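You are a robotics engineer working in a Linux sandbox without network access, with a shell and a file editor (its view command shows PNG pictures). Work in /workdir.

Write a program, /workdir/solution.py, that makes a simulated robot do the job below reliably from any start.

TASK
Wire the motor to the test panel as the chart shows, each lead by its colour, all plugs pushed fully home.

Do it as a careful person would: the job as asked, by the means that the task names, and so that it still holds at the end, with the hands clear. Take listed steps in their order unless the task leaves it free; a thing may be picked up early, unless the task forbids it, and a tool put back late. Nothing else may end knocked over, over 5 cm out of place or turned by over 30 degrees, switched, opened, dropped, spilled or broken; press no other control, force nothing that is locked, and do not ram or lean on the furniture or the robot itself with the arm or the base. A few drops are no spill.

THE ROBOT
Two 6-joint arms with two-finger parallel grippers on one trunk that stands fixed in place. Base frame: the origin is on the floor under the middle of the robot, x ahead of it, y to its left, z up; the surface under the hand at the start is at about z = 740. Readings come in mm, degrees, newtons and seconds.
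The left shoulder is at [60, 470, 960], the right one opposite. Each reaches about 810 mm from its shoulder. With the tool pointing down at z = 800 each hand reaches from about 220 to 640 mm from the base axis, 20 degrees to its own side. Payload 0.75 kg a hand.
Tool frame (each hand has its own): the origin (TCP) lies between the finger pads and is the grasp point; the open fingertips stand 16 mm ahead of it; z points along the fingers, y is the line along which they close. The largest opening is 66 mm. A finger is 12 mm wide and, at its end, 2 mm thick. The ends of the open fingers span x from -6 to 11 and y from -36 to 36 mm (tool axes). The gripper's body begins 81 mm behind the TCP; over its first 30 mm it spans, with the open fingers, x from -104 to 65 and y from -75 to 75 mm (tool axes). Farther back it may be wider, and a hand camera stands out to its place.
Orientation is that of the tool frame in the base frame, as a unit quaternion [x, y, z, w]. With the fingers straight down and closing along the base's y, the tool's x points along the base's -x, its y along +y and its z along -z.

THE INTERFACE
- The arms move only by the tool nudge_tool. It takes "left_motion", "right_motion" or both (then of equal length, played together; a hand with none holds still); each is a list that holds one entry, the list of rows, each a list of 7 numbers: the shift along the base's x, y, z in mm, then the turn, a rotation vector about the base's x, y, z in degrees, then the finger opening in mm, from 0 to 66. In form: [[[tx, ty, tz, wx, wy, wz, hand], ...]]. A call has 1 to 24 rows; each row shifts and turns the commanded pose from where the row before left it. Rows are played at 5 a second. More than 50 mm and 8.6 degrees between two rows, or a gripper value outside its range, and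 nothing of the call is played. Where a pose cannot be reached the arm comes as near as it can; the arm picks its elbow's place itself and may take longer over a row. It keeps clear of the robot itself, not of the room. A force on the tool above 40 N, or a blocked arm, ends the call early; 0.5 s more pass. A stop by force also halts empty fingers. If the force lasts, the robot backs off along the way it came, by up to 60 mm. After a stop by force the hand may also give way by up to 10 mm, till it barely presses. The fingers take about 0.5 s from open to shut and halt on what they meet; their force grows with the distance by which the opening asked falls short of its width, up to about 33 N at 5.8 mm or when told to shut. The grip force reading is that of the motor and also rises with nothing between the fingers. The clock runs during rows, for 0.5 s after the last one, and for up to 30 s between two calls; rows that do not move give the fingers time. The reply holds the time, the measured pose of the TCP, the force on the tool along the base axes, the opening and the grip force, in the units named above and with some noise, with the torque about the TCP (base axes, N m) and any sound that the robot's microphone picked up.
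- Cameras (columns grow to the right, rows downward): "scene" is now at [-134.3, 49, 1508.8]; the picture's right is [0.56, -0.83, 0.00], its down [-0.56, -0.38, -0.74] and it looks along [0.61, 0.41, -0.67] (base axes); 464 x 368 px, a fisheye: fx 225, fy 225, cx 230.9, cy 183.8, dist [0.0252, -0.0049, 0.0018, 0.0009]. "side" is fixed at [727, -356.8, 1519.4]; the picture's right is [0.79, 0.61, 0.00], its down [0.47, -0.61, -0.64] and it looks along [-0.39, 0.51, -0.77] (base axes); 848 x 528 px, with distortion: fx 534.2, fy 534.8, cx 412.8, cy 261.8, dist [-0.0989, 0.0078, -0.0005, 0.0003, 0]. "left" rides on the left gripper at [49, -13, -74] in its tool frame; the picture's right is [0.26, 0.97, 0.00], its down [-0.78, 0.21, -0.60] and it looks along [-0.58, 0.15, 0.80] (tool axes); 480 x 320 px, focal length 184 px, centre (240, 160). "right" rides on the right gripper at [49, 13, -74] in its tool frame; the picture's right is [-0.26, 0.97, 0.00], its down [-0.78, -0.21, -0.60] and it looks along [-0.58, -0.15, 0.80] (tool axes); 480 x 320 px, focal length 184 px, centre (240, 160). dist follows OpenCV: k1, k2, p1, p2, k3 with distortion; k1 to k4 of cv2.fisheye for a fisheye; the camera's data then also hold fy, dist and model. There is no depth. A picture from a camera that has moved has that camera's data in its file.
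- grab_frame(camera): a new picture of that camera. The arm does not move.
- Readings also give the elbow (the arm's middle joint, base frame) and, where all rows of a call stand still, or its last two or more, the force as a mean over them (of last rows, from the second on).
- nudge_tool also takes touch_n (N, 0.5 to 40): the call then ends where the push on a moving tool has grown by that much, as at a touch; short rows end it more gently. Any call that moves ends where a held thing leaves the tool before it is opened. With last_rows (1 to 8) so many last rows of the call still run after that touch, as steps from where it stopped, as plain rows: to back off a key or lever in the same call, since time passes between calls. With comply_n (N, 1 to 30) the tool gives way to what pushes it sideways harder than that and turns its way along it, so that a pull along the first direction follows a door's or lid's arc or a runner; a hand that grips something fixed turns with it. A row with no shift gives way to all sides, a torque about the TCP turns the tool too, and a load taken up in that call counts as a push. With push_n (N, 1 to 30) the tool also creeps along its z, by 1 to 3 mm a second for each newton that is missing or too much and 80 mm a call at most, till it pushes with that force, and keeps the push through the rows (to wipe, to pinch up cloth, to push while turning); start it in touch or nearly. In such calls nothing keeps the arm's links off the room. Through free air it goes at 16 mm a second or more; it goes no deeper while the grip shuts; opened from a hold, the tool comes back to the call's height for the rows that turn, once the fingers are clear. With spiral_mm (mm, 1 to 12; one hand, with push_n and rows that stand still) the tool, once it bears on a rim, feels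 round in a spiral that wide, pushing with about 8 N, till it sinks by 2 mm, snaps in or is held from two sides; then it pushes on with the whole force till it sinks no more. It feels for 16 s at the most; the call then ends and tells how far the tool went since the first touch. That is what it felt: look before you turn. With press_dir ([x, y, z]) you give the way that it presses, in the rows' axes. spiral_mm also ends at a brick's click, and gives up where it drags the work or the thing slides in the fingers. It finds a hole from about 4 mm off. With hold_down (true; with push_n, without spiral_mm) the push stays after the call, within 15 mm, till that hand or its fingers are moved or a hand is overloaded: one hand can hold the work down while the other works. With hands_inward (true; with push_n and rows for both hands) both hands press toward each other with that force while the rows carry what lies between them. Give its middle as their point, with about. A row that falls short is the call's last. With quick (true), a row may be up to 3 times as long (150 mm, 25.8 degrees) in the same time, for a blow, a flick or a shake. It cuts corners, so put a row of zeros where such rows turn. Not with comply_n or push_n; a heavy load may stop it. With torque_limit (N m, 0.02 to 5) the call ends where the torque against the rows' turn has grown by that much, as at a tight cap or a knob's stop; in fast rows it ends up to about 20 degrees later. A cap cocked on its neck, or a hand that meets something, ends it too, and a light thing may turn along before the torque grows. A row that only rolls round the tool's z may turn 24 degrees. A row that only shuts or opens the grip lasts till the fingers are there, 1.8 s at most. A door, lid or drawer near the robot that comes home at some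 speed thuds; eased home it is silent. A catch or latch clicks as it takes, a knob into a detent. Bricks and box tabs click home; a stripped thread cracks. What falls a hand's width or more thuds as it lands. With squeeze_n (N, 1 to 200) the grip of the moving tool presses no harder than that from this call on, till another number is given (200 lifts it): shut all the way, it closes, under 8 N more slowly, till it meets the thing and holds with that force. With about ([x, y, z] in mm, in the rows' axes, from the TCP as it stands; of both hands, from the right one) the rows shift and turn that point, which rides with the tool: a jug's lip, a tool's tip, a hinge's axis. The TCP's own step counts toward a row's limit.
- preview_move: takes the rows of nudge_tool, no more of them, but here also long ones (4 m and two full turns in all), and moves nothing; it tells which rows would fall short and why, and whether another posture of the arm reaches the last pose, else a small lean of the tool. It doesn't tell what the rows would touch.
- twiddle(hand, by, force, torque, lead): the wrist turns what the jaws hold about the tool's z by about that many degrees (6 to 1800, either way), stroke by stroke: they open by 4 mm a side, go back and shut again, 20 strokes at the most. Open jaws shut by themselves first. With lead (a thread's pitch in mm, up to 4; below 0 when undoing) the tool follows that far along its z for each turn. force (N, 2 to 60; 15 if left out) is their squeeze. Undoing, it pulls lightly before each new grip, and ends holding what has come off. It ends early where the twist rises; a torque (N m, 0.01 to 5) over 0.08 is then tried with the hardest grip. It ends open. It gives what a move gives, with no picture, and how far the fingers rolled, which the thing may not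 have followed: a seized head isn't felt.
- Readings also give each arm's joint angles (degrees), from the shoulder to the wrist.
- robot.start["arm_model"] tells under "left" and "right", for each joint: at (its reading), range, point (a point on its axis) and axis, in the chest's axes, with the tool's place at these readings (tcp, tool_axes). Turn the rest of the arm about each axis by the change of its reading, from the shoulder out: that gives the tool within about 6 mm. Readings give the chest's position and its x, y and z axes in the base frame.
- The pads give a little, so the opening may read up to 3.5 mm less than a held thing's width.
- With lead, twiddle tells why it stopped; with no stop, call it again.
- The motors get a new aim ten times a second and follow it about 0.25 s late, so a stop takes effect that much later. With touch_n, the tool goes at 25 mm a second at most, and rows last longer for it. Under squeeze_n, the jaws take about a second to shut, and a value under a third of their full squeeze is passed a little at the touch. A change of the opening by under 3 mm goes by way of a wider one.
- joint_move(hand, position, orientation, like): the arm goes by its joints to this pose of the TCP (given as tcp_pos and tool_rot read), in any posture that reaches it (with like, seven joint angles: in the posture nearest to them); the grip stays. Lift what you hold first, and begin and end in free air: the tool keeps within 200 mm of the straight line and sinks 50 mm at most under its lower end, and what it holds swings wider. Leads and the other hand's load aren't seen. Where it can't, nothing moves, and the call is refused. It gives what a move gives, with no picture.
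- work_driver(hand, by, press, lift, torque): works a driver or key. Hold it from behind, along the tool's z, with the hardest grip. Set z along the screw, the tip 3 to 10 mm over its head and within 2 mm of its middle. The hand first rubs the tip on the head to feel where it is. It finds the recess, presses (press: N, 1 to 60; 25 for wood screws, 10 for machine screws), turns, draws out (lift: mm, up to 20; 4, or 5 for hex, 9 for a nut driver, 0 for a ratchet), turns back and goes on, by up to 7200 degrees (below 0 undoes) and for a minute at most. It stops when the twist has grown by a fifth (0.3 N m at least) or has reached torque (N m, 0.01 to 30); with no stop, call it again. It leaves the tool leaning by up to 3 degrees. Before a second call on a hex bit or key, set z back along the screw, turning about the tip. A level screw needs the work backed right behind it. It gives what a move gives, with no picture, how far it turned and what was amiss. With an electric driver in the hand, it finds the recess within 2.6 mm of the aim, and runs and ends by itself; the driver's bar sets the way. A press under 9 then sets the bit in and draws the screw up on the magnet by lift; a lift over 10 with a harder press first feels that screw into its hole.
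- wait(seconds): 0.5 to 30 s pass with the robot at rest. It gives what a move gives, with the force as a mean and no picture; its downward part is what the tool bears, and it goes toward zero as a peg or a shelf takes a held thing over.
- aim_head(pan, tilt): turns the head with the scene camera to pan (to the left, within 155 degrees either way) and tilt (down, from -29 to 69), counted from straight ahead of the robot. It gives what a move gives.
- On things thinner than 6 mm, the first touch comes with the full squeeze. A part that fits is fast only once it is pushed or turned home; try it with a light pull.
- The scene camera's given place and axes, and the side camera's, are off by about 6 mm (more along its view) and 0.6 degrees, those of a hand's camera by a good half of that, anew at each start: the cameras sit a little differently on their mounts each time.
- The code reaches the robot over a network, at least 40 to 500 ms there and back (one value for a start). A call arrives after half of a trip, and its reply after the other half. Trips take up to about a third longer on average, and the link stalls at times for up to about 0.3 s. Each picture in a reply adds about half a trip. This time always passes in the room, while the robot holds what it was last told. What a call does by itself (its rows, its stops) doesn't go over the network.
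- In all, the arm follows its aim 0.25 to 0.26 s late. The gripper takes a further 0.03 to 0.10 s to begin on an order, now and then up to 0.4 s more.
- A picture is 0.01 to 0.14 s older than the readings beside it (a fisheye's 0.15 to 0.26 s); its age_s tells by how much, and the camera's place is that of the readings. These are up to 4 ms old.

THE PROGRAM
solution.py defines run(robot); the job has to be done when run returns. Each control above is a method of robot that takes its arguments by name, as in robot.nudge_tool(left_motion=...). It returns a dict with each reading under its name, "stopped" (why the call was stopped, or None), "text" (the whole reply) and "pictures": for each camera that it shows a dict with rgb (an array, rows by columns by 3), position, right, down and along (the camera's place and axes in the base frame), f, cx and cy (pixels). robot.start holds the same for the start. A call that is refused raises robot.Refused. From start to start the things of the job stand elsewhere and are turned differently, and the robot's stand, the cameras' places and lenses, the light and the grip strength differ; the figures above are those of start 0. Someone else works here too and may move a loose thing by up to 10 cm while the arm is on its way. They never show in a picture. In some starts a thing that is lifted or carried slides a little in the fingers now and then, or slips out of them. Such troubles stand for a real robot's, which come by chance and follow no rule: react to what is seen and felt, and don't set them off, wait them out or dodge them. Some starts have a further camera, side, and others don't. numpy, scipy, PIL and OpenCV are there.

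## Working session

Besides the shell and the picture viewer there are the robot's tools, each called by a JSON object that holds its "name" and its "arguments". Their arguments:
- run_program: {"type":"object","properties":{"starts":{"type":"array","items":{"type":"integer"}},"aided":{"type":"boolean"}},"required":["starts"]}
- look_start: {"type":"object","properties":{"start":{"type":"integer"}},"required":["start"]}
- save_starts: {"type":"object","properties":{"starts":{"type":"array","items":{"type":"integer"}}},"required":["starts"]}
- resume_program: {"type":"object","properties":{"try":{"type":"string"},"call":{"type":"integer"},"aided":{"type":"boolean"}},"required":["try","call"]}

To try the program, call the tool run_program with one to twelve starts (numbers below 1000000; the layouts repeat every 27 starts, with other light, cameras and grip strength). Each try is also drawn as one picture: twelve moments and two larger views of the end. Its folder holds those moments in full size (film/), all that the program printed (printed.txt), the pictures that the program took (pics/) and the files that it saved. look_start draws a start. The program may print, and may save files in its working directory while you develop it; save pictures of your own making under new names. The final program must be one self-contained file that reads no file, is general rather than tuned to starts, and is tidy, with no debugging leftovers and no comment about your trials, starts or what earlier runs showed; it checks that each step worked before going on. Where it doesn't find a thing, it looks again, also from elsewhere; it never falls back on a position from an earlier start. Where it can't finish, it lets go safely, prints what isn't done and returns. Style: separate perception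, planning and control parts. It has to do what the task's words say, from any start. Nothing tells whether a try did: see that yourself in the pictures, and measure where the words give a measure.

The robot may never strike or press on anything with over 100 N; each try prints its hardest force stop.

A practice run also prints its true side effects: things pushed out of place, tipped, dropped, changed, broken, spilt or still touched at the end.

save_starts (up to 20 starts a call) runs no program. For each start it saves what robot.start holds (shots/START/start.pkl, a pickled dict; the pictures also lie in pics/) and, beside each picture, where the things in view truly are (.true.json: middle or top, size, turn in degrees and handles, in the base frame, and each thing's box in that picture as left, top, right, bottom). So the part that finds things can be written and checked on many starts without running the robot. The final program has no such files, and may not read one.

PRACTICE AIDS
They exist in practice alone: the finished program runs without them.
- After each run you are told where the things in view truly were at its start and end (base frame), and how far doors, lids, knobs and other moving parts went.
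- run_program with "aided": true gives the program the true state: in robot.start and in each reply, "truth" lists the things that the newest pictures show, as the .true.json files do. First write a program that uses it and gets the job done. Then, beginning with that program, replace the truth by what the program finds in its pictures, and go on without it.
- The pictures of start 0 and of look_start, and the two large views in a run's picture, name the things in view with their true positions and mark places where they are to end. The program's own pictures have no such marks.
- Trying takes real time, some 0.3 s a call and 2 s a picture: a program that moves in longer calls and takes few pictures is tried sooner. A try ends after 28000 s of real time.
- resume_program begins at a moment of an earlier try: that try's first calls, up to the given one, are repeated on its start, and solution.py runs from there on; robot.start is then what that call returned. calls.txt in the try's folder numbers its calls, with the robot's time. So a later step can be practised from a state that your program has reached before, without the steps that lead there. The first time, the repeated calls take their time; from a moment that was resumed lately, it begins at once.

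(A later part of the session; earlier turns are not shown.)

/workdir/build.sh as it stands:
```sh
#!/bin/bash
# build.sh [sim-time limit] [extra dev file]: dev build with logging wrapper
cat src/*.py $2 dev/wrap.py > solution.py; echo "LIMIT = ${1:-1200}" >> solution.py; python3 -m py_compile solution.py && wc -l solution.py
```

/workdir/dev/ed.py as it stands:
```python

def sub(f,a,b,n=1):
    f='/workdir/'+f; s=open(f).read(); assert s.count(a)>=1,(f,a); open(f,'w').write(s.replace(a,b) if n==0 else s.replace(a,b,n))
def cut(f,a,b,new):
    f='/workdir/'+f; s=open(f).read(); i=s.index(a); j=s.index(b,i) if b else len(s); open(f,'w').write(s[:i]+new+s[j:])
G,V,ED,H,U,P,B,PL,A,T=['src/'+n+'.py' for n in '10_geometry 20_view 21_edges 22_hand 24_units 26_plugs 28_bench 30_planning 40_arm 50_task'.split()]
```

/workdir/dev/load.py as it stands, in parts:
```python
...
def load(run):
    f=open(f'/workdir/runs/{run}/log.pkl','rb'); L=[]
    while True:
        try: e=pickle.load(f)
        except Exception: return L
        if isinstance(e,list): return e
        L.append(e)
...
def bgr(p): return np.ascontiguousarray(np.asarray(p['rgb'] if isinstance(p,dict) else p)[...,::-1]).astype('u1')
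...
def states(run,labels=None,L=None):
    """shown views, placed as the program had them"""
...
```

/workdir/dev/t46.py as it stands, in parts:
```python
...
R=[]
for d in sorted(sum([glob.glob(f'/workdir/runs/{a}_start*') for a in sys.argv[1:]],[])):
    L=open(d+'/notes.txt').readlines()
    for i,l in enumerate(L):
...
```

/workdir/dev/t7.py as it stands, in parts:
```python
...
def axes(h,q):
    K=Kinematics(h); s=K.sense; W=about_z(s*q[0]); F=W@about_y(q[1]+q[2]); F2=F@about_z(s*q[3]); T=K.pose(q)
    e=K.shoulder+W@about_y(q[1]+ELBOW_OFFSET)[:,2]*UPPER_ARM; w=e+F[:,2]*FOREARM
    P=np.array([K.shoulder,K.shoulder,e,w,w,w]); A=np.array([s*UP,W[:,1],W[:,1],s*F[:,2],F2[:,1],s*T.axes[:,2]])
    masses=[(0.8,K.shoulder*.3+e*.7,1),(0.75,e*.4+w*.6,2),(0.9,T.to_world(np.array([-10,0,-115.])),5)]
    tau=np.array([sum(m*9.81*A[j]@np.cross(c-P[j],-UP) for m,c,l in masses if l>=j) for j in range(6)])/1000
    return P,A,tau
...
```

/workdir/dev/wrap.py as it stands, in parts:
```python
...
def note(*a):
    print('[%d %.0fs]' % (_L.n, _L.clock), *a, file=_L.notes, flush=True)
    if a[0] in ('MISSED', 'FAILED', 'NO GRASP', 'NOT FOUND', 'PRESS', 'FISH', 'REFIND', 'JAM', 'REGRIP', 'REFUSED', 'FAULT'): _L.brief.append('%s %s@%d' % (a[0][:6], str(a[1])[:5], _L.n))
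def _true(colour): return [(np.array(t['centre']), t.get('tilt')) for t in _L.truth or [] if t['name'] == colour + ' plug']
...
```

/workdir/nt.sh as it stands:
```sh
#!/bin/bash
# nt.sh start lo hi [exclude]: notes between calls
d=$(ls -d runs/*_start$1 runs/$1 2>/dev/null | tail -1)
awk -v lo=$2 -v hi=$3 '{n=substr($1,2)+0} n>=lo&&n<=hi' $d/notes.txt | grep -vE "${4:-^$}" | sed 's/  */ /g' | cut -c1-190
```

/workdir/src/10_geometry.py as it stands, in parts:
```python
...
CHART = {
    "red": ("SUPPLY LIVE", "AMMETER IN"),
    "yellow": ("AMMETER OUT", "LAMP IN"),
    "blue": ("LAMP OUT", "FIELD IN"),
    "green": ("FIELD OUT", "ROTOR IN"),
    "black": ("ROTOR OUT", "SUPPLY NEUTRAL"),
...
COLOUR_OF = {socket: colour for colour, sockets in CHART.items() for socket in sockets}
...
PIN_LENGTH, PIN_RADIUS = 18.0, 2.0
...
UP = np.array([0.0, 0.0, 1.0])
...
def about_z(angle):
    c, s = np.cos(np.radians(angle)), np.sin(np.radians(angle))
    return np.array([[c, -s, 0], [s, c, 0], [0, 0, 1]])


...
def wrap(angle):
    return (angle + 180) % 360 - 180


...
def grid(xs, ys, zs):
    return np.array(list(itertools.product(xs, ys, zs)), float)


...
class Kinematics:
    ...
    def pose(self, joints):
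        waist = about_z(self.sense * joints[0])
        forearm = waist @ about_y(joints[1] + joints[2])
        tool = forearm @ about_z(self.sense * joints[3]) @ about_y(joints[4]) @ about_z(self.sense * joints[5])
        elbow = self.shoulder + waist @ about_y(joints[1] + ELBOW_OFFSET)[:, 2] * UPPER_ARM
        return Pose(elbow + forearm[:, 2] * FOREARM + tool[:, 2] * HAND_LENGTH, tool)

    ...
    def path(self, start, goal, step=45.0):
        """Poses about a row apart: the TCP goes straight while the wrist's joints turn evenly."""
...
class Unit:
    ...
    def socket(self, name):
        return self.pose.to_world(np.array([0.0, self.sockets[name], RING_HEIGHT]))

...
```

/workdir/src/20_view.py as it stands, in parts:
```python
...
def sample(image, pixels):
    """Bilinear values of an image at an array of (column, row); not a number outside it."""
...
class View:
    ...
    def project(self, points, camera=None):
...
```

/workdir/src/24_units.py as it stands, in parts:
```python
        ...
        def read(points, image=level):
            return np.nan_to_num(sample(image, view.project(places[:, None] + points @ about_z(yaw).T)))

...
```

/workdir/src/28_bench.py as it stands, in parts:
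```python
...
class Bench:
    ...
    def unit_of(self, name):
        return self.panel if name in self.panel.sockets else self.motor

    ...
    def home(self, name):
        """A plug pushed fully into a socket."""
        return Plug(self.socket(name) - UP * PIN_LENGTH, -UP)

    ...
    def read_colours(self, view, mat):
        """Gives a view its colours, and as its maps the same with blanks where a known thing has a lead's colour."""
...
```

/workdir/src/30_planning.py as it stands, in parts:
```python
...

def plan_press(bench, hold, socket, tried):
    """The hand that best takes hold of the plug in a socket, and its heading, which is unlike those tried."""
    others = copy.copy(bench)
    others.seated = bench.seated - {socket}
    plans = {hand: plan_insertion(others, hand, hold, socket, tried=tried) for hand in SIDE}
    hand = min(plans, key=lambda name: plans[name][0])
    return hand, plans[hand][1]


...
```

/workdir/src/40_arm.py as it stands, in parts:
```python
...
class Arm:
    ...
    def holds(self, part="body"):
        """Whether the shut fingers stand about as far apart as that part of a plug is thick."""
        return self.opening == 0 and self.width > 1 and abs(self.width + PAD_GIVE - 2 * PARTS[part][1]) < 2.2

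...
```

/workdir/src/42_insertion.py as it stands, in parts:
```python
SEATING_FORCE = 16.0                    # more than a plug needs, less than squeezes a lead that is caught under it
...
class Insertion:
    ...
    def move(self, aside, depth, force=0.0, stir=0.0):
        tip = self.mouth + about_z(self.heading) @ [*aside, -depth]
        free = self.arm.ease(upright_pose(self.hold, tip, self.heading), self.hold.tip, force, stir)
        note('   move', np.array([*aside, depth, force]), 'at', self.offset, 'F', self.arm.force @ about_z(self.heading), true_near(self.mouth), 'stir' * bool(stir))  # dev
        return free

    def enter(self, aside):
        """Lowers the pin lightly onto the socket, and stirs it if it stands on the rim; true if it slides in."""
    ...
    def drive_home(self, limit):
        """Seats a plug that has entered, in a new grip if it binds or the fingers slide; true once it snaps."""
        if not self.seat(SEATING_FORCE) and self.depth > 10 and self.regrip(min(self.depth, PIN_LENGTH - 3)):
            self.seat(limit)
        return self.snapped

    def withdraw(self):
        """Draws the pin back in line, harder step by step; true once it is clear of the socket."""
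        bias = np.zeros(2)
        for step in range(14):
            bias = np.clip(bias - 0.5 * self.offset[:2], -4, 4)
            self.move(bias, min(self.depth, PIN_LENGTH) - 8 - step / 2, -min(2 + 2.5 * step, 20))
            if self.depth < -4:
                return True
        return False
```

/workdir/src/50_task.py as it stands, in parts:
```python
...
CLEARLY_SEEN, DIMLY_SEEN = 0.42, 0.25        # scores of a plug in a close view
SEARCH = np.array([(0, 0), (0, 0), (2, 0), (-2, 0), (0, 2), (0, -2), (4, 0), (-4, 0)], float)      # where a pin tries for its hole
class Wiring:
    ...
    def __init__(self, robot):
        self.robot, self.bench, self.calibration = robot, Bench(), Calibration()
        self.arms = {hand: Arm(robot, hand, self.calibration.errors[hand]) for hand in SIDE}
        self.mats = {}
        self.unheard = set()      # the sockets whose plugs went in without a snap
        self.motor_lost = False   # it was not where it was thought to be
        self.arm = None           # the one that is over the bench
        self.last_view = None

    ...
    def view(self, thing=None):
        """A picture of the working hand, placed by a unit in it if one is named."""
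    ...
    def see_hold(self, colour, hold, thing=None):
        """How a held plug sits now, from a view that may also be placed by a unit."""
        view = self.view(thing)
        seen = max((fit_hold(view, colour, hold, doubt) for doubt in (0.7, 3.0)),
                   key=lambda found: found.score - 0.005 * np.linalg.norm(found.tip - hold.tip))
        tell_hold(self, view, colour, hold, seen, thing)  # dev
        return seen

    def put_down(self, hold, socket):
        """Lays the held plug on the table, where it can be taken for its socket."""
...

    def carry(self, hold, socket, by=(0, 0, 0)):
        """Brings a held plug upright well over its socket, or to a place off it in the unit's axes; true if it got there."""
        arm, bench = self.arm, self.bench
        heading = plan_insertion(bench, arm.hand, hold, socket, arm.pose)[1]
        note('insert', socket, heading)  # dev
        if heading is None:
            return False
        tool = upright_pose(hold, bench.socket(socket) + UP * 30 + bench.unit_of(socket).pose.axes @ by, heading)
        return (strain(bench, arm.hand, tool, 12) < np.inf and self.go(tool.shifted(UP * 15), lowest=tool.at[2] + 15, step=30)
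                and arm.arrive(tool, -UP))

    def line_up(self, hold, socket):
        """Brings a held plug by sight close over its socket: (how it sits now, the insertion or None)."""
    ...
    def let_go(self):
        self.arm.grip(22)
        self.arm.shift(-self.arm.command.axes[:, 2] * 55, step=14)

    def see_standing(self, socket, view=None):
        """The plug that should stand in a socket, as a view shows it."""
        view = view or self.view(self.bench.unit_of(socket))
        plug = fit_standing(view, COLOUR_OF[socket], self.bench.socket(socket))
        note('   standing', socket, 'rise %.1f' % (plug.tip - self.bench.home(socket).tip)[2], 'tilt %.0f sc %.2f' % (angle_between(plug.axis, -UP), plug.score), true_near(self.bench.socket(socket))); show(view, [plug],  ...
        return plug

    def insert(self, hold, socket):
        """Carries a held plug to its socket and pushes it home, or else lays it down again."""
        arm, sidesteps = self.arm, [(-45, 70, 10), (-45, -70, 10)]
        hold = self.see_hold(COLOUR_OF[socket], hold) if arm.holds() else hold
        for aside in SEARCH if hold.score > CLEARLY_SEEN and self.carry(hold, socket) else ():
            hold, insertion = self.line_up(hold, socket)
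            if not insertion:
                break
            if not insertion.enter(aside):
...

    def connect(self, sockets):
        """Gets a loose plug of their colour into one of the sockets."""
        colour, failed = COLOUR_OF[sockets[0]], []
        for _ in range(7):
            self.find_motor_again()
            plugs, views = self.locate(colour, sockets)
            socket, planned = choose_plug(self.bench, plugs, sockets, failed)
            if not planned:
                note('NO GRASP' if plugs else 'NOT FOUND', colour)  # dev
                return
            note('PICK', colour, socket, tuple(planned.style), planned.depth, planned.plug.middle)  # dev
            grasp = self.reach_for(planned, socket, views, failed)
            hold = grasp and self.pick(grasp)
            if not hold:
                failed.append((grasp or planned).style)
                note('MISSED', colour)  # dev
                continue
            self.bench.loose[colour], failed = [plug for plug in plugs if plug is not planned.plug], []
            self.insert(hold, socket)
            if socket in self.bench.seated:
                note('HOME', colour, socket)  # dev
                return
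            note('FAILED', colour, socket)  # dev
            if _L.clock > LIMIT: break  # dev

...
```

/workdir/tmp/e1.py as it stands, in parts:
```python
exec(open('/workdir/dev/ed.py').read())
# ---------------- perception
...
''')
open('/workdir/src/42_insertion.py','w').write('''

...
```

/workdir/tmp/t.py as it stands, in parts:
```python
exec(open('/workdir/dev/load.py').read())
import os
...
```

View /workdir/tmp/a.png

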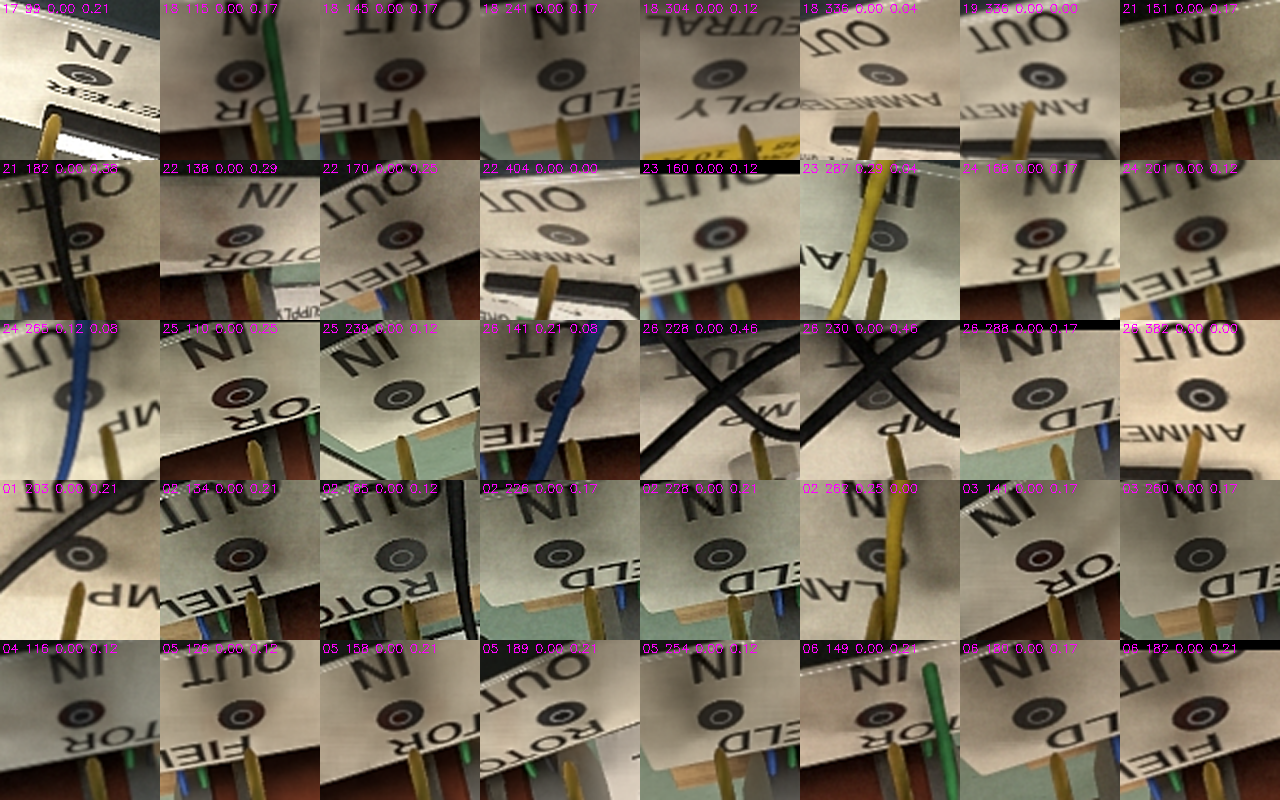

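```bash
cd /workdir && cat >> src/26_plugs.py <<'EOF'


def lead_across(view, mouth):
    """How surely a view shows a lead running so close by a socket that a plug would come down on it, from 0 to 1."""
    lines = grid(np.arange(0, 8.1), np.arange(-15, 16), [1]).reshape(9, -1, 3)
    pixels = view.project(np.concatenate([mouth + lines @ about_z(heading) for heading in range(0, 360, 10)]))
    values = np.array([sample(view.maps[colour], pixels) for colour in CHART])
    return ((values > 0.5).sum(axis=2) / np.maximum(np.isfinite(values).sum(axis=2), 12)).max()
EOF
cat > dev/t52.py <<'EOF'
# leads on the ring of the socket at line-up
exec(open('/workdir/dev/load.py').read())
import os,re
out=[]
for d in sorted(sum([glob.glob(f'/workdir/runs/{a}_start*') for a in sys.argv[1:]],[])):
    run=os.path.basename(d); N=open(d+'/notes.txt').read()
    ST=[(int(m[1]),m[2],float(m[3]),m[4]) for m in re.finditer(r'\[(\d+) .*standing ([A-Z ]+) rise (\S+) tilt \S+ sc \S+(.*)',N)]
    for v in states(run,['hold']):
        b=v.bench; p=v.plugs[0]; s=min(b.free_sockets,key=lambda n:np.linalg.norm(b.socket(n)-p.tip))
        if np.linalg.norm(b.socket(s)+UP*11-p.tip)>8: continue
        b.read_colours(v,v.mat); m=b.socket(s); sc=lead_across(v,m)
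        nx=[t for t in ST if t[0]>v.n and t[1]==s][:1]; rise=nx[0][2] if nx else np.nan
        u=v.project(m[None])[0].astype(int); im=cv2.copyMakeBorder(bgr(v.rgb),60,60,60,60,0)[u[1]+30:u[1]+90,u[0]+25:u[0]+95]
        im=cv2.resize(im,None,fx=1.7,fy=1.7,interpolation=cv2.INTER_CUBIC); cv2.putText(im,'%s %.2f %.1f'%(run[-2:],sc,rise),(2,12),0,.42,(255,0,255))
        out.append((sc,im))
out.sort(key=lambda o:-o[0]); ims=[o[1] for o in out]
print(len(out),np.percentile([o[0] for o in out],[10,50,80,90,95]))
cv2.imwrite('/workdir/tmp/a.png',np.vstack([np.hstack(ims[i:i+10]) for i in range(0,50,10)]))
EOF
python3 dev/t52.py 016 017 018 019 020 | tail
```

```text
406 [0.08 0.19 0.33 0.42 0.61]
```

View /workdir/tmp/a.png

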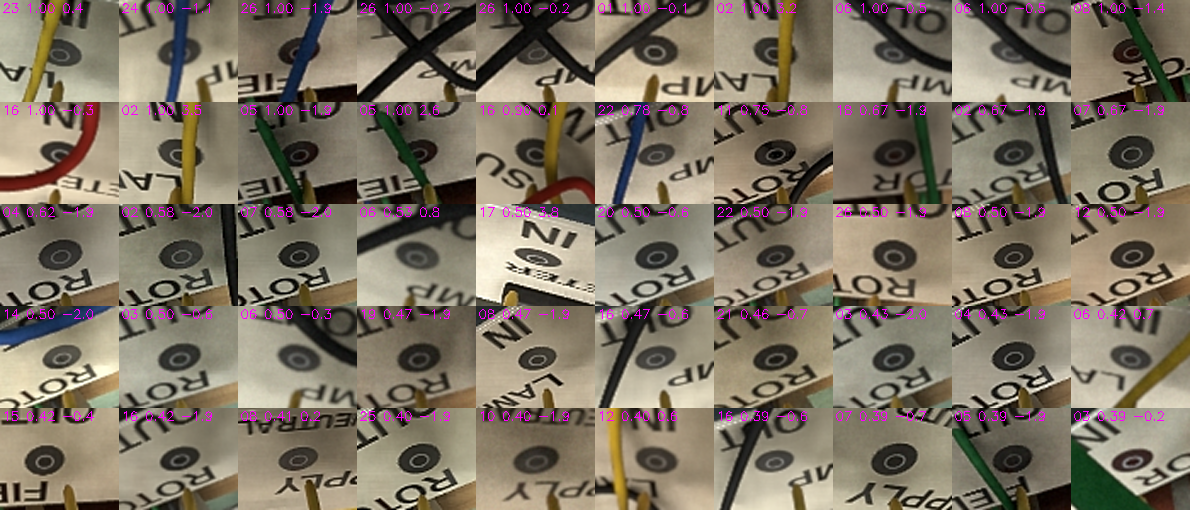

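```bash
cd /workdir && cat > tmp/e.py <<'EOF'
exec(open('/workdir/dev/ed.py').read())
cut(P,'def lead_across(',None,'''def leads_across(view, mouth):
    """The colours of the leads that a view shows running so close by a socket that a plug would come down on them."""
    lines = grid(np.arange(9), np.arange(-15, 16), [1]).reshape(9, -1, 3)
    pixels = view.project(np.concatenate([mouth + lines @ about_z(heading) for heading in range(0, 360, 10)]))
    seen = {colour: sample(view.maps[colour], pixels) for colour in CHART}
    return [colour for colour, values in seen.items()
            if ((values > 0.5).sum(axis=1) > 0.85 * np.maximum(np.isfinite(values).sum(axis=1), 12)).any()]
''')
cut('src/42_insertion.py','        """Draws the pin back in line',None,'''        """Draws the pin back in line, harder step by step, and stirs it if it binds; true once it is clear of the socket."""
        for force in (2, 3, 4, 6, 8, 10, 12, 14, 16, 16):
            self.move((0, 0), min(self.depth, PIN_LENGTH) - 8, -force, 1.1 * (force > 3))
            if self.depth < -4:
                return True
        return False
''')
sub(PL,'def plan_press(','''def plan_sidesteps(bench, socket):
    """Shifts by which a plug can be swung off its socket without stretching its lead."""
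    other = next(name for name in CHART[COLOUR_OF[socket]] if name != socket)
    toward = np.sign(bench.socket(other)[1] - bench.socket(socket)[1])
    shifts = [(-45, 70 * toward, 10), (-80, 20 * toward, 10) if other in bench.seated else (-45, -70 * toward, 10)]
    return list(shifts @ bench.unit_of(socket).pose.axes.T)


def plan_press(''')
sub(T,'''        self.unheard = set()      # the sockets whose plugs went in without a snap''','''        self.doubtful = set()     # the sockets whose plugs may not be fully home''')
sub(T,'self.unheard','self.doubtful',0)
cut(T,'    def carry(self','        arm, bench = self.arm','''    def carry(self, hold, socket, by=(0, 0, 0)):
        """Brings a held plug upright well over its socket, or to a place off it; true if it got there."""
''')
sub(T,'UP * 30 + bench.unit_of(socket).pose.axes @ by','UP * 30 + by')
cut(T,'    def insert(self','    def connect(','''    def leave_in(self, socket, snapped, crossed):
        """Lets go of a plug in its socket, and notes whether it is surely home."""
        self.let_go()
        note('PUSHED', self.arm.hand, COLOUR_OF[socket], socket, snapped, crossed)  # dev
        plug = self.see_standing(socket)
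        if snapped or plug.score > DIMLY_SEEN:
            self.bench.seated.add(socket)
        if crossed or not snapped or (plug.tip - self.bench.home(socket).tip)[2] > 2:
            self.doubtful.add(socket)

    def insert(self, hold, socket):
        """Carries a held plug to its socket and pushes it home, or else lays it down again."""
        arm, colour = self.arm, COLOUR_OF[socket]
        tries, sidesteps = list(SEARCH), plan_sidesteps(self.bench, socket)
        hold = self.see_hold(colour, hold) if arm.holds() else hold
        ready = hold.score > CLEARLY_SEEN and self.carry(hold, socket)
        while ready and tries:
            hold, insertion = self.line_up(hold, socket)
            if not insertion:
                break
            crossing = leads_across(self.last_view, self.bench.socket(socket))
            if crossing: note('CROSS', crossing[0], socket)  # dev
            if colour not in crossing or not sidesteps:
                if not insertion.enter(tries.pop(0)):
                    note('RIM', socket)  # dev
                    insertion.withdraw()
                    continue
                if insertion.drive_home(SEATING_FORCE + 6 * (not sidesteps)) or not (arm.holds() and insertion.withdraw()):
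                    self.leave_in(socket, insertion.snapped, bool(crossing))
                    return
                note('JAM', socket)  # dev
                hold = insertion.hold
            if not sidesteps:
                break
            self.carry(hold, socket, sidesteps.pop(0))        # a swing to one side draws its own lead from under it
            ready = self.carry(hold, socket)
        self.put_down(hold, socket)

''')
sub('dev/wrap.py',"'PRESS', ","'PRESS', 'CROSS', ")
EOF
python3 tmp/e.py; ./build.sh 1800 && python3 dev/smoke.py 012_start1 150 | tail -5
```

```text
2107 solution.py
Not done: no yellow plug is in AMMETER OUT; no black plug is in SUPPLY NEUTRAL; no yellow plug is in LAMP IN; no blue plug is in LAMP OUT; no black plug is in ROTOR OUT; no green plug is in ROTOR IN; no green plug is in FIELD OUT; no blue plug is in FIELD IN.
FAILED green@132 PRESS AMMET@144 REGRIP @151 wall 39 cpu 39
```

{"name": "run_program", "arguments": {"starts": [2702,2729,2705,2732,2724,2725,2727,2708], "aided": true}}

```text
start 2702: the program ran to its end; ended at 818 s after 482 calls; force stops 2, the hardest at 40 N; side effects: none; picture: runs/021_start2702/film.png
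truly, at the start (base frame, mm): red test lead middle [410.0, 206.0, 743.0]; red plug middle [375.0, 290.0, 746.0], turned -167.0 degrees; red plug middle [418.0, 301.0, 746.0], turned 16.0 degrees; yellow test lead middle [277.0, 280.0, 742.0]; yellow plug middle [209.0, 399.0, 746.0], turned -161.0 degrees; yellow plug middle [250.0, 415.0, 746.0], turned 21.0 degrees; blue test lead middle [345.0, -48.0, 742.0]; blue plug middle [246.0, 30.0, 746.0], turned -153.0 degrees; blue plug middle [285.0, 50.0, 746.0], turned 37.0 degrees; green test lead middle [301.0, -84.0, 745.0]; green plug middle [326.0, -162.0, 746.0], turned -123.0 degrees; green plug middle [362.0, -140.0, 746.0], turned -143.0 degrees; black test lead middle [313.0, -157.0, 742.0]; black plug middle [270.0, -282.0, 746.0], turned 170.0 degrees; black plug middle [314.0, -289.0, 746.0], turned -2.0 degrees; rewound motor middle [500.0, -179.0, 785.0], turned -100.0 degrees
truly, at the end (base frame, mm): red test lead middle [471.0, 278.0, 818.0]; red plug middle [460.0, 225.0, 795.0], turned -19.0 degrees; red plug middle [460.0, 355.0, 795.0], turned -78.0 degrees; yellow test lead middle [462.0, 215.0, 817.0]; yellow plug middle [460.0, 50.0, 795.0], turned -8.0 degrees; yellow plug middle [460.0, 405.0, 795.0], turned 175.0 degrees; blue test lead middle [460.0, -123.0, 821.0]; blue plug middle [460.0, 0.0, 795.0], turned -1.0 degrees; blue plug middle [443.0, -239.0, 795.0], turned -159.0 degrees; green test lead middle [488.0, -183.0, 838.0]; green plug middle [460.0, -147.0, 795.0], turned -177.0 degrees; green plug middle [451.0, -196.0, 795.0], turned -83.0 degrees; black test lead middle [466.0, 19.0, 810.0]; black plug middle [468.0, -103.0, 795.0], turned 162.0 degrees; black plug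 middle [460.0, 175.0, 795.0], turned -16.0 degrees; green work sock middle [403.0, -501.0, 743.0], its own corners (two of the hem, then the upper outer ends) [[219.0, -448.0, 746.0], [400.0, -590.0, 742.0], [605.0, -497.0, 744.0], [569.0, -426.0, 747.0]], the middle of its top edge [377.0, -486.0, 743.0], 100% lying open
All ten plugs are home.
FAILED red@82 FAILED red@106 FAILED black@361 PRESS LAMP @440 REGRIP @448 PRESS SUPPL@461 REGRIP @468 wall 1154 cpu 86

start 2729: the program ran to its end; ended at 693 s after 467 calls; force stops 0; side effects: none; picture: runs/021_start2729/film.png
truly, at the start (base frame, mm): red test lead middle [410.0, 206.0, 743.0]; red plug middle [375.0, 290.0, 746.0], turned -167.0 degrees; red plug middle [418.0, 301.0, 746.0], turned 16.0 degrees; yellow test lead middle [277.0, 280.0, 742.0]; yellow plug middle [209.0, 399.0, 746.0], turned -161.0 degrees; yellow plug middle [250.0, 415.0, 746.0], turned 21.0 degrees; blue test lead middle [345.0, -48.0, 742.0]; blue plug middle [246.0, 30.0, 746.0], turned -153.0 degrees; blue plug middle [286.0, 50.0, 746.0], turned 37.0 degrees; green test lead middle [301.0, -84.0, 745.0]; green plug middle [326.0, -162.0, 746.0], turned -123.0 degrees; green plug middle [362.0, -140.0, 746.0], turned -143.0 degrees; black test lead middle [313.0, -157.0, 742.0]; black plug middle [270.0, -282.0, 746.0], turned 170.0 degrees; black plug middle [314.0, -289.0, 746.0], turned -2.0 degrees; rewound motor middle [500.0, -179.0, 785.0], turned -100.0 degrees
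truly, at the end (base frame, mm): red test lead middle [467.0, 272.0, 818.0]; red plug middle [460.0, 225.0, 795.0], turned -23.0 degrees; red plug middle [460.0, 355.0, 795.0], turned -73.0 degrees; yellow test lead middle [454.0, 212.0, 824.0]; yellow plug middle [460.0, 50.0, 795.0], turned -18.0 degrees; yellow plug middle [460.0, 405.0, 795.0], turned -173.0 degrees; blue test lead middle [460.0, -123.0, 821.0]; blue plug middle [460.0, 0.0, 795.0], turned 2.0 degrees; blue plug middle [443.0, -239.0, 795.0], turned -149.0 degrees; green test lead middle [488.0, -184.0, 838.0]; green plug middle [460.0, -147.0, 795.0], turned -173.0 degrees; green plug middle [451.0, -196.0, 795.0], turned -103.0 degrees; black test lead middle [463.0, 17.0, 811.0]; black plug middle [468.0, -104.0, 795.0], turned 165.0 degrees; black plug middle [460.0, 175.0, 795.0], turned -12.0 degrees; green work sock middle [403.0, -501.0, 743.0], its own corners (two of the hem, then the upper outer ends) [[219.0, -448.0, 746.0], [400.0, -590.0, 742.0], [605.0, -497.0, 744.0], [569.0, -426.0, 747.0]], the middle of its top edge [376.0, -486.0, 743.0], 100% lying open
All ten plugs are home.
FAILED red@83 CROSS yello@322 FAILED black@367 PRESS LAMP @443 REGRIP @452 wall 1080 cpu 77

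start 2705: the program ran to its end; ended at 730 s after 440 calls; force stops 0; side effects: none; picture: runs/021_start2705/film.png
truly, at the start (base frame, mm): red test lead middle [407.0, 271.0, 743.0]; red plug middle [378.0, 359.0, 746.0], turned 7.0 degrees; red plug middle [422.0, 363.0, 746.0], turned 6.0 degrees; yellow test lead middle [326.0, 195.0, 742.0]; yellow plug middle [226.0, 289.0, 746.0], turned -143.0 degrees; yellow plug middle [261.0, 316.0, 746.0], turned 38.0 degrees; blue test lead middle [270.0, -133.0, 742.0]; blue plug middle [269.0, -10.0, 746.0], turned 170.0 degrees; blue plug middle [313.0, -18.0, 746.0], turned 167.0 degrees; green test lead middle [344.0, -250.0, 743.0]; green plug middle [349.0, -333.0, 746.0], turned 20.0 degrees; green plug middle [391.0, -318.0, 746.0], turned -161.0 degrees; black test lead middle [218.0, -20.0, 742.0]; black plug middle [210.0, -152.0, 746.0], turned -175.0 degrees; black plug middle [253.0, -147.0, 746.0], turned -151.0 degrees; rewound motor middle [519.0, -201.0, 785.0], turned -91.0 degrees
truly, at the end (base frame, mm): red test lead middle [498.0, 237.0, 834.0]; red plug middle [460.0, 305.0, 795.0], turned 2.0 degrees; red plug middle [460.0, 175.0, 795.0], turned 143.0 degrees; yellow test lead middle [461.0, 167.0, 820.0]; yellow plug middle [460.0, 0.0, 795.0], turned -26.0 degrees; yellow plug middle [460.0, 355.0, 795.0], turned 174.0 degrees; blue test lead middle [469.0, -152.0, 834.0]; blue plug middle [460.0, -50.0, 795.0], turned -8.0 degrees; blue plug middle [473.0, -269.0, 795.0], turned -41.0 degrees; green test lead middle [509.0, -202.0, 841.0]; green plug middle [473.0, -225.0, 795.0], turned -160.0 degrees; green plug middle [474.0, -175.0, 795.0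], turned -117.0 degrees; black test lead middle [474.0, -25.0, 832.0]; black plug middle [475.0, -131.0, 795.0], turned 136.0 degrees; black plug middle [460.0, 125.0, 795.0], turned -115.0 degrees; green work sock middle [403.0, -551.0, 743.0], its own corners (two of the hem, then the upper outer ends) [[219.0, -498.0, 746.0], [400.0, -640.0, 742.0], [605.0, -547.0, 744.0], [569.0, -476.0, 747.0]], the middle of its top edge [376.0, -536.0, 743.0], 100% lying open
All ten plugs are home.
MISSED red@88 CROSS green@151 wall 1105 cpu 106

start 2732: the program ran to its end; ended at 586 s after 387 calls; force stops 0; side effects: none; picture: runs/021_start2732/film.png
truly, at the start (base frame, mm): red test lead middle [407.0, 271.0, 743.0]; red plug middle [378.0, 359.0, 746.0], turned 7.0 degrees; red plug middle [422.0, 363.0, 746.0], turned 6.0 degrees; yellow test lead middle [326.0, 195.0, 742.0]; yellow plug middle [226.0, 289.0, 746.0], turned -143.0 degrees; yellow plug middle [261.0, 316.0, 746.0], turned 38.0 degrees; blue test lead middle [270.0, -133.0, 742.0]; blue plug middle [269.0, -10.0, 746.0], turned 170.0 degrees; blue plug middle [313.0, -18.0, 746.0], turned 167.0 degrees; green test lead middle [344.0, -250.0, 743.0]; green plug middle [349.0, -333.0, 746.0], turned 20.0 degrees; green plug middle [391.0, -318.0, 746.0], turned -161.0 degrees; black test lead middle [218.0, -20.0, 742.0]; black plug middle [210.0, -152.0, 746.0], turned -175.0 degrees; black plug middle [253.0, -147.0, 746.0], turned -151.0 degrees; rewound motor middle [519.0, -201.0, 785.0], turned -91.0 degrees
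truly, at the end (base frame, mm): red test lead middle [500.0, 237.0, 842.0]; red plug middle [460.0, 305.0, 795.0], turned -7.0 degrees; red plug middle [460.0, 175.0, 795.0], turned 134.0 degrees; yellow test lead middle [467.0, 172.0, 840.0]; yellow plug middle [460.0, 0.0, 795.0], turned -26.0 degrees; yellow plug middle [460.0, 355.0, 795.0], turned 172.0 degrees; blue test lead middle [469.0, -152.0, 833.0]; blue plug middle [460.0, -50.0, 795.0], turned -7.0 degrees; blue plug middle [473.0, -269.0, 795.0], turned -59.0 degrees; green test lead middle [509.0, -199.0, 839.0]; green plug middle [473.0, -225.0, 795.0], turned -164.0 degrees; green plug middle [474.0, -175.0, 795.0], turned -106.0 degrees; black test lead middle [474.0, -27.0, 832.0]; black plug middle [475.0, -131.0, 795.0], turned 136.0 degrees; black plug middle [460.0, 125.0, 795.0], turned -136.0 degrees; green work sock middle [403.0, -551.0, 743.0], its own corners (two of the hem, then the upper outer ends) [[219.0, -498.0, 746.0], [400.0, -640.0, 742.0], [605.0, -547.0, 744.0], [569.0, -476.0, 747.0]], the middle of its top edge [376.0, -536.0, 743.0], 100% lying open
All ten plugs are home.
CROSS green@117 wall 894 cpu 61

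start 2724: the program ran to its end; ended at 1840 s after 1174 calls; force stops 1, the hardest at 40 N; side effects: none; picture: runs/021_start2724/film.png
truly, at the start (base frame, mm): red test lead middle [512.0, 247.0, 743.0]; red plug middle [464.0, 314.0, 746.0], turned -141.0 degrees; red plug middle [498.0, 342.0, 746.0], turned 40.0 degrees; yellow test lead middle [278.0, 296.0, 740.0]; yellow plug middle [347.0, 415.0, 746.0], turned -40.0 degrees; yellow plug middle [380.0, 387.0, 746.0], turned -40.0 degrees; blue test lead middle [451.0, -21.0, 742.0]; blue plug middle [402.0, 57.0, 746.0], turned -149.0 degrees; blue plug middle [440.0, 80.0, 746.0], turned -154.0 degrees; green test lead middle [457.0, -116.0, 743.0]; green plug middle [412.0, -185.0, 746.0], turned -17.0 degrees; green plug middle [454.0, -198.0, 746.0], turned 162.0 degrees; black test lead middle [335.0, -143.0, 742.0]; black plug middle [297.0, -269.0, 746.0], turned 172.0 degrees; black plug middle [340.0, -275.0, 746.0], turned -6.0 degrees; rewound motor middle [576.0, -158.0, 785.0], turned -91.0 degrees
truly, at the end (base frame, mm): red test lead middle [535.0, 274.0, 799.0]; red plug middle [560.0, 355.0, 795.0], turned -57.0 degrees; red plug middle [529.0, 238.0, 788.0], turned 64.0 degrees; yellow test lead middle [539.0, 215.0, 808.0]; yellow plug middle [560.0, 50.0, 795.0], turned -55.0 degrees; blue test lead middle [560.0, -107.0, 850.0]; blue plug middle [560.0, 0.0, 795.0], turned 2.0 degrees; blue plug middle [530.0, -226.0, 795.0], turned -7.0 degrees; green test lead middle [558.0, -178.0, 838.0]; green plug middle [531.0, -182.0, 795.0], turned -176.0 degrees; green plug middle [532.0, -132.0, 795.0], turned -162.0 degrees; black test lead middle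 [547.0, 19.0, 817.0]; black plug middle [532.0, -88.0, 795.0], turned -174.0 degrees; black plug middle [560.0, 175.0, 795.0], turned 37.0 degrees; green work sock middle [503.0, -501.0, 743.0], its own corners (two of the hem, then the upper outer ends) [[319.0, -448.0, 746.0], [500.0, -590.0, 742.0], [705.0, -497.0, 744.0], [669.0, -426.0, 747.0]], the middle of its top edge [476.0, -487.0, 743.0], 100% lying open; green work sock middle [502.0, -646.0, 743.0], its own corners (two of the hem, then the upper outer ends) [[320.0, -587.0, 746.0], [496.0, -735.0, 742.0], [704.0, -649.0, 744.0], [670.0, -577.0, 747.0]], the middle of its top edge [476.0, -631.0, 743.0], 100% lying open
Not done: no red plug is in SUPPLY LIVE.
MISSED red@41 MISSED red@56 FAILED red@76 FAILED red@144 CROSS black@179 FAILED red@192 FAILED red@227 FAILED red@253 FAILED red@283 FAILED red@305 FAILED red@327 FAILED yello@539 FAILED black@600 FAILED black@626 FAILED black@649 PRESS AMMET@731 REGRIP @738 FAILED red@784 FAILED red@806 FAILED red@831 FAILED red@854 FAILED red@886 FAILED red@908 FAILED red@936 FAILED red@958 FAILED red@980 FAILED red@1003 FAILED red@1026 FAILED red@1060 CROSS red@1082 REGRIP @1108 JAM SUPPL@1123 CROSS red@1131 REGRIP @1148 FAILED red@1161 wall 2581 cpu 247

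start 2725: the program ran to its end; ended at 786 s after 533 calls; force stops 0; side effects: none; picture: runs/021_start2725/film.png
truly, at the start (base frame, mm): red test lead middle [461.0, 162.0, 743.0]; red plug middle [422.0, 246.0, 746.0], turned -170.0 degrees; red plug middle [465.0, 255.0, 746.0], turned 16.0 degrees; yellow test lead middle [374.0, 95.0, 742.0]; yellow plug middle [305.0, 214.0, 746.0], turned -161.0 degrees; yellow plug middle [346.0, 229.0, 746.0], turned 22.0 degrees; blue test lead middle [530.0, -73.0, 760.0]; blue plug middle [435.0, -4.0, 746.0], turned 40.0 degrees; blue plug middle [469.0, 24.0, 746.0], turned 40.0 degrees; green test lead middle [480.0, -120.0, 743.0]; green plug middle [451.0, -198.0, 746.0], turned -5.0 degrees; green plug middle [494.0, -202.0, 746.0], turned 175.0 degrees; black test lead middle [318.0, -210.0, 742.0]; black plug middle [371.0, -331.0, 746.0], turned -147.0 degrees; black plug middle [408.0, -306.0, 746.0], turned 35.0 degrees; rewound motor middle [598.0, -232.0, 785.0], turned -94.0 degrees
truly, at the end (base frame, mm): red test lead middle [552.0, 222.0, 814.0]; red plug middle [560.0, 175.0, 795.0], turned 1.0 degrees; red plug middle [560.0, 305.0, 795.0], turned 178.0 degrees; yellow test lead middle [564.0, 157.0, 840.0]; yellow plug middle [560.0, 0.0, 795.0], turned -27.0 degrees; yellow plug middle [560.0, 355.0, 795.0], turned -40.0 degrees; blue test lead middle [549.0, -145.0, 824.0]; blue plug middle [560.0, -50.0, 795.0], turned -12.0 degrees; blue plug middle [549.0, -297.0, 795.0], turned -59.0 degrees; green test lead middle [579.0, -245.0, 852.0]; green plug middle [552.0, -254.0, 795.0], turned -172.0 degrees; green plug middle [555.0, -204.0, 795.0], turned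 -160.0 degrees; black test lead middle [563.0, -15.0, 822.0]; black plug middle [558.0, -160.0, 795.0], turned 171.0 degrees; black plug middle [560.0, 125.0, 795.0], turned -12.0 degrees; green work sock middle [503.0, -551.0, 743.0], its own corners (two of the hem, then the upper outer ends) [[319.0, -498.0, 746.0], [500.0, -640.0, 742.0], [705.0, -547.0, 744.0], [669.0, -476.0, 747.0]], the middle of its top edge [476.0, -537.0, 743.0], 100% lying open
All ten plugs are home.
FAILED red@81 REGRIP @260 JAM LAMP @283 CROSS blue@291 FAILED blue@338 FAILED black@430 PRESS ROTOR@511 REGRIP @519 wall 1176 cpu 75

start 2727: the program ran to its end; ended at 727 s after 460 calls; force stops 0; side effects: none; picture: runs/021_start2727/film.png
truly, at the start (base frame, mm): red test lead middle [364.0, 362.0, 743.0]; red plug middle [401.0, 448.0, 746.0], turned 142.0 degrees; red plug middle [436.0, 421.0, 746.0], turned -32.0 degrees; yellow test lead middle [261.0, 289.0, 742.0]; yellow plug middle [269.0, 426.0, 746.0], turned 167.0 degrees; yellow plug middle [312.0, 417.0, 746.0], turned -12.0 degrees; blue test lead middle [400.0, 63.0, 743.0]; blue plug middle [420.0, 184.0, 746.0], turned -19.0 degrees; blue plug middle [461.0, 169.0, 746.0], turned -22.0 degrees; green test lead middle [422.0, -7.0, 744.0]; green plug middle [391.0, -81.0, 746.0], turned -34.0 degrees; green plug middle [432.0, -93.0, 746.0], turned -6.0 degrees; black test lead middle [250.0, 5.0, 742.0]; black plug middle [282.0, -123.0, 746.0], turned -156.0 degrees; black plug middle [323.0, -105.0, 746.0], turned -156.0 degrees; rewound motor middle [537.0, -132.0, 785.0], turned -96.0 degrees
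truly, at the end (base frame, mm): red test lead middle [531.0, 336.0, 875.0]; red plug middle [510.0, 275.0, 795.0], turned 11.0 degrees; red plug middle [510.0, 405.0, 795.0], turned -22.0 degrees; yellow test lead middle [503.0, 304.0, 822.0]; yellow plug middle [510.0, 455.0, 795.0], turned 121.0 degrees; yellow plug middle [510.0, 100.0, 795.0], turned 114.0 degrees; blue test lead middle [495.0, -98.0, 826.0]; blue plug middle [485.0, -196.0, 795.0], turned 84.0 degrees; blue plug middle [510.0, 50.0, 795.0], turned -139.0 degrees; green test lead middle [524.0, -133.0, 849.0]; green plug middle [490.0, -152.0, 795.0], turned 121.0 degrees; green plug middle [495.0, -102.0, 795.0], turned 155.0 degrees; black test lead middle [510.0, 86.0, 833.0]; black plug middle [500.0, -58.0, 795.0], turned -175.0 degrees; black plug middle [510.0, 225.0, 795.0], turned -168.0 degrees; green work sock middle [453.0, -451.0, 743.0], its own corners (two of the hem, then the upper outer ends) [[269.0, -398.0, 746.0], [450.0, -540.0, 742.0], [655.0, -447.0, 744.0], [619.0, -376.0, 747.0]], the middle of its top edge [426.0, -436.0, 743.0], 100% lying open
All ten plugs are home.
CROSS yello@288 CROSS yello@294 REGRIP @316 JAM LAMP @333 FAILED yello@340 wall 1303 cpu 72

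start 2708: the program ran to its end; ended at 681 s after 441 calls; force stops 0; side effects: none; picture: runs/021_start2708/film.png
truly, at the start (base frame, mm): red test lead middle [461.0, 119.0, 743.0]; red plug middle [462.0, 212.0, 746.0], turned 164.0 degrees; red plug middle [505.0, 201.0, 746.0], turned -9.0 degrees; yellow test lead middle [368.0, 94.0, 742.0]; yellow plug middle [309.0, 217.0, 746.0], turned -165.0 degrees; yellow plug middle [351.0, 230.0, 746.0], turned 17.0 degrees; blue test lead middle [497.0, -226.0, 742.0]; blue plug middle [448.0, -121.0, 746.0], turned -155.0 degrees; blue plug middle [488.0, -102.0, 746.0], turned -155.0 degrees; green test lead middle [431.0, -226.0, 743.0]; green plug middle [420.0, -308.0, 746.0], turned 8.0 degrees; green plug middle [464.0, -302.0, 746.0], turned -173.0 degrees; black test lead middle [307.0, -219.0, 742.0]; black plug middle [332.0, -349.0, 746.0], turned -160.0 degrees; black plug middle [373.0, -334.0, 746.0], turned 22.0 degrees; rewound motor middle [599.0, -334.0, 785.0], turned -95.0 degrees
truly, at the end (base frame, mm): red test lead middle [543.0, 125.0, 817.0]; red plug middle [560.0, 205.0, 795.0], turned 55.0 degrees; red plug middle [560.0, 75.0, 795.0], turned -23.0 degrees; yellow test lead middle [548.0, 57.0, 829.0]; yellow plug middle [560.0, -100.0, 795.0], turned -52.0 degrees; yellow plug middle [560.0, 255.0, 795.0], turned -114.0 degrees; blue test lead middle [565.0, -289.0, 824.0]; blue plug middle [548.0, -399.0, 795.0], turned 1.0 degrees; blue plug middle [560.0, -150.0, 795.0], turned -13.0 degrees; green test lead middle [590.0, -325.0, 850.0]; green plug middle [556.0, -305.0, 795.0], turned 173.0 degrees; green plug middle [552.0, -355.0,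 795.0], turned -177.0 degrees; black test lead middle [564.0, -108.0, 827.0]; black plug middle [560.0, -262.0, 795.0], turned -175.0 degrees; black plug middle [560.0, 25.0, 796.0], turned -149.0 degrees; green work sock middle [503.0, -651.0, 743.0], its own corners (two of the hem, then the upper outer ends) [[319.0, -598.0, 746.0], [500.0, -740.0, 742.0], [705.0, -647.0, 744.0], [669.0, -576.0, 747.0]], the middle of its top edge [477.0, -636.0, 743.0], 100% lying open
All ten plugs are home.
FAILED red@84 CROSS green@140 FAILED yello@391 wall 1043 cpu 64
```

```bash
cd /workdir && cp -r src bak/s021; ./nt.sh 021_start2724 20 330 | grep -E 'PICK|MISSED|FAILED|HOME|put down|hold|insert|CROSS|miss|! ' | sed 's/np.float64//; s/array//; s/ err .*//; s/ along.*across [-0-9.]*//; s/ [0-9]*s\]/]/' | cut -c1-125
```

```text
[27] PICK red SUPPLY LIVE ('left', 'body', 62, -22, 12, (6, 6)) 3.5 [497.3 338.1 746. ]
[41] MISSED red
[43] PICK red SUPPLY LIVE ('left', 'body', 62, -22, 12, (6, 6)) 3.5 [503.4 341.1 746. ]
[56] MISSED red
[58] PICK red SUPPLY LIVE ('left', 'pin', 90, 0, 0, (6, 6)) 5.5 [506.5 342.1 746. ]
[70] put down (([456.8, 360. , 746. ]), (78.48412316532905))
[76] FAILED red SUPPLY LIVE
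[80] PICK red AMMETER IN ('left', 'body', 50, 0, 0, (6, 1)) 5.5 [460.1 348.3 746. ]
[92] hold w 10.5 tip [25.3 3.2 36. ] slant 49.5->57.5 sc 0.70 true [471. 345. 778.] tilt 93
[92] insert AMMETER IN 149.72734031522694
[97] hold w 10.5 tip [25.7 3.2 35.7] slant 57.5->56.5 sc 0.69 true [554. 358. 818.] tilt 5
[97] miss [6.5 0.4 5.3] tilt 1.0
[99] hold w 10.5 tip [24.8 3.4 36.8] slant 56.5->53.1 sc 0.70 true [561. 355. 825.] tilt 4
[99] miss [-1.9 -0.3 12. ] tilt 3.5
[107] ! None snap []
[112] HOME red AMMETER IN
[116] PICK red SUPPLY LIVE ('left', 'body', 50, -15, 0, (1, 6)) 7.0 [504.2 332.3 761.1]
[133] hold w 10.5 tip [33.5 2.8 20.7] slant 88.8->82.5 sc 0.64 true [472. 333. 774.] tilt 78
[133] insert SUPPLY LIVE 199.64425183557756
[137] hold w 10.5 tip [36. 1.3 5.9] slant 82.5->105.5 sc 0.35 true [555. 220. 817.] tilt 3
[137] miss [15.5 1.6 11.4] tilt 23.4
[137] put down (([457.7, 260. , 746. ]), (80.78340118023343))
[144] FAILED red SUPPLY LIVE
[146] PICK red SUPPLY LIVE ('left', 'body', 62, 0, 0, (6, 6)) 5.5 [460.4 266.8 746. ]
[160] hold w 10.4 tip [28.6 3.4 30.6] slant 50.4->55.0 sc 0.50 true [462. 271. 774.] tilt 77
[160] insert SUPPLY LIVE 169.66738924064518
[165] hold w 10.5 tip [29.5 3. 30.7] slant 55.0->59.2 sc 0.55 true [559. 224. 818.] tilt 4
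[165] miss [4.4 1.9 5.7] tilt 4.6
[167] hold w 10.5 tip [32.9 2.5 23.3] slant 59.2->73.4 sc 0.37 true [562. 225. 824.] tilt 9
[167] miss [ 8. -0.1 11.9] tilt 14.3
[169] hold w 10.4 tip [32.7 1.9 25.7] slant 73.4->69.9 sc 0.51 true [563. 225. 823.] tilt 23
[169] miss [-7.1 -2. 15.9] tilt 3.8
[171] hold w 10.4 tip [34.3 2.9 22.1] slant 69.9->74.9 sc 0.36 true [558. 222. 818.] tilt 19
[171] miss [ 4.8 -0.3 10.4] tilt 8.5
[179] hold w 10.4 tip [34.2 1.9 22.8] slant 74.9->74.0 sc 0.36 true [561. 225. 821.] tilt 30
[179] miss [-2. 0.7 13. ] tilt 2.2
[179] CROSS black SUPPLY LIVE
[187] hold w 10.5 tip [30.7 0. 9.1] slant 74.0->102.5 sc 0.37 true [559. 226. 819.] tilt 36
[187] miss [12.8 0.1 17.4] tilt 28.8
[187] put down (([437.2, 310. , 746. ]), (-83.898653748505))
[192] FAILED red SUPPLY LIVE
[194] PICK red SUPPLY LIVE ('left', 'body', 50, -12, 0, (6, 6)) 4.0 [500.1 385.1 746. ]
[209] hold w 10.4 tip [19.5 3.6 39.8] slant 49.6->48.1 sc 0.62 true [506. 386. 777.] tilt 90
[209] insert SUPPLY LIVE 199.7957205651344
[214] hold w 10.4 tip [20. 3.6 39.5] slant 48.1->49.1 sc 0.56 true [558. 220. 823.] tilt 2
[214] miss [4.4 4.1 9.9] tilt 2.1
[216] hold w 10.4 tip [26.3 1.6 29. ] slant 49.1->68.4 sc 0.41 true [559. 225. 822.] tilt 0
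[216] miss [13.1 1.7 11.5] tilt 19.4
[218] hold w 10.4 tip [22.4 2.3 30.6] slant 68.4->68.5 sc 0.53 true [562. 227. 823.] tilt 19
[218] miss [-6.8 -5.6 17.6] tilt 0.8
[220] hold w 10.4 tip [22.4 2.3 30.7] slant 68.5->68.7 sc 0.53 true [557. 219. 817.] tilt 20
[220] miss [5. 3.6 6.9] tilt 0.1
[220] put down (([457.6, 260. , 746. ]), (83.97024424585464))
[227] FAILED red SUPPLY LIVE
[229] PICK red SUPPLY LIVE ('left', 'body', 50, 0, 0, (6, 6)) 5.5 [509.3 281.2 746. ]
[242] hold w 10.5 tip [25.1 3.2 39.3] slant 49.8->49.4 sc 0.61 true [516. 283. 777.] tilt 90
[242] insert SUPPLY LIVE 179.79002663080314
[246] hold w 10.5 tip [24.5 -0.6 38. ] slant 49.4->50.1 sc 0.25 true [556. 222. 821.] tilt 0
[246] put down (([417.6, 310. , 746. ]), (-84.67607976751754))
[253] FAILED red SUPPLY LIVE
[255] PICK red SUPPLY LIVE ('left', 'body', 50, 0, 0, (1, 6)) 5.5 [468.7 313.3 746. ]
[275] hold w 10.4 tip [22. 3.8 40.8] slant 48.8->49.9 sc 0.35 true [455. 310. 776.] tilt 93
[275] put down (([417.6, 335. , 746. ]), (-104.74774583626568))
[283] FAILED red SUPPLY LIVE
[285] PICK red SUPPLY LIVE ('left', 'body', 50, 0, 0, (6, 1)) 5.5 [451.4 329.7 746. ]
[298] hold w 10.5 tip [23.1 4.1 42.8] slant 49.6->45.9 sc 0.36 true [450. 326. 777.] tilt 90
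[298] put down (([417.6, 335. , 746. ]), (-105.36400930752885))
[305] FAILED red SUPPLY LIVE
[307] PICK red SUPPLY LIVE ('left', 'body', 50, 0, 0, (6, 1)) 5.5 [454.2 323.1 746. ]
[320] hold w 10.5 tip [23.9 3.7 39.5] slant 49.7->49.8 sc 0.38 true [455. 319. 777.] tilt 90
[320] put down (([417.6, 335. , 746. ]), (-98.48819820201325))
[327] FAILED red SUPPLY LIVE
[330] PICK green ROTOR IN ('right', 'body', 56, 0, 12, (6, 6)) 5.5 [ 448.9 -191.7 746. ]
```

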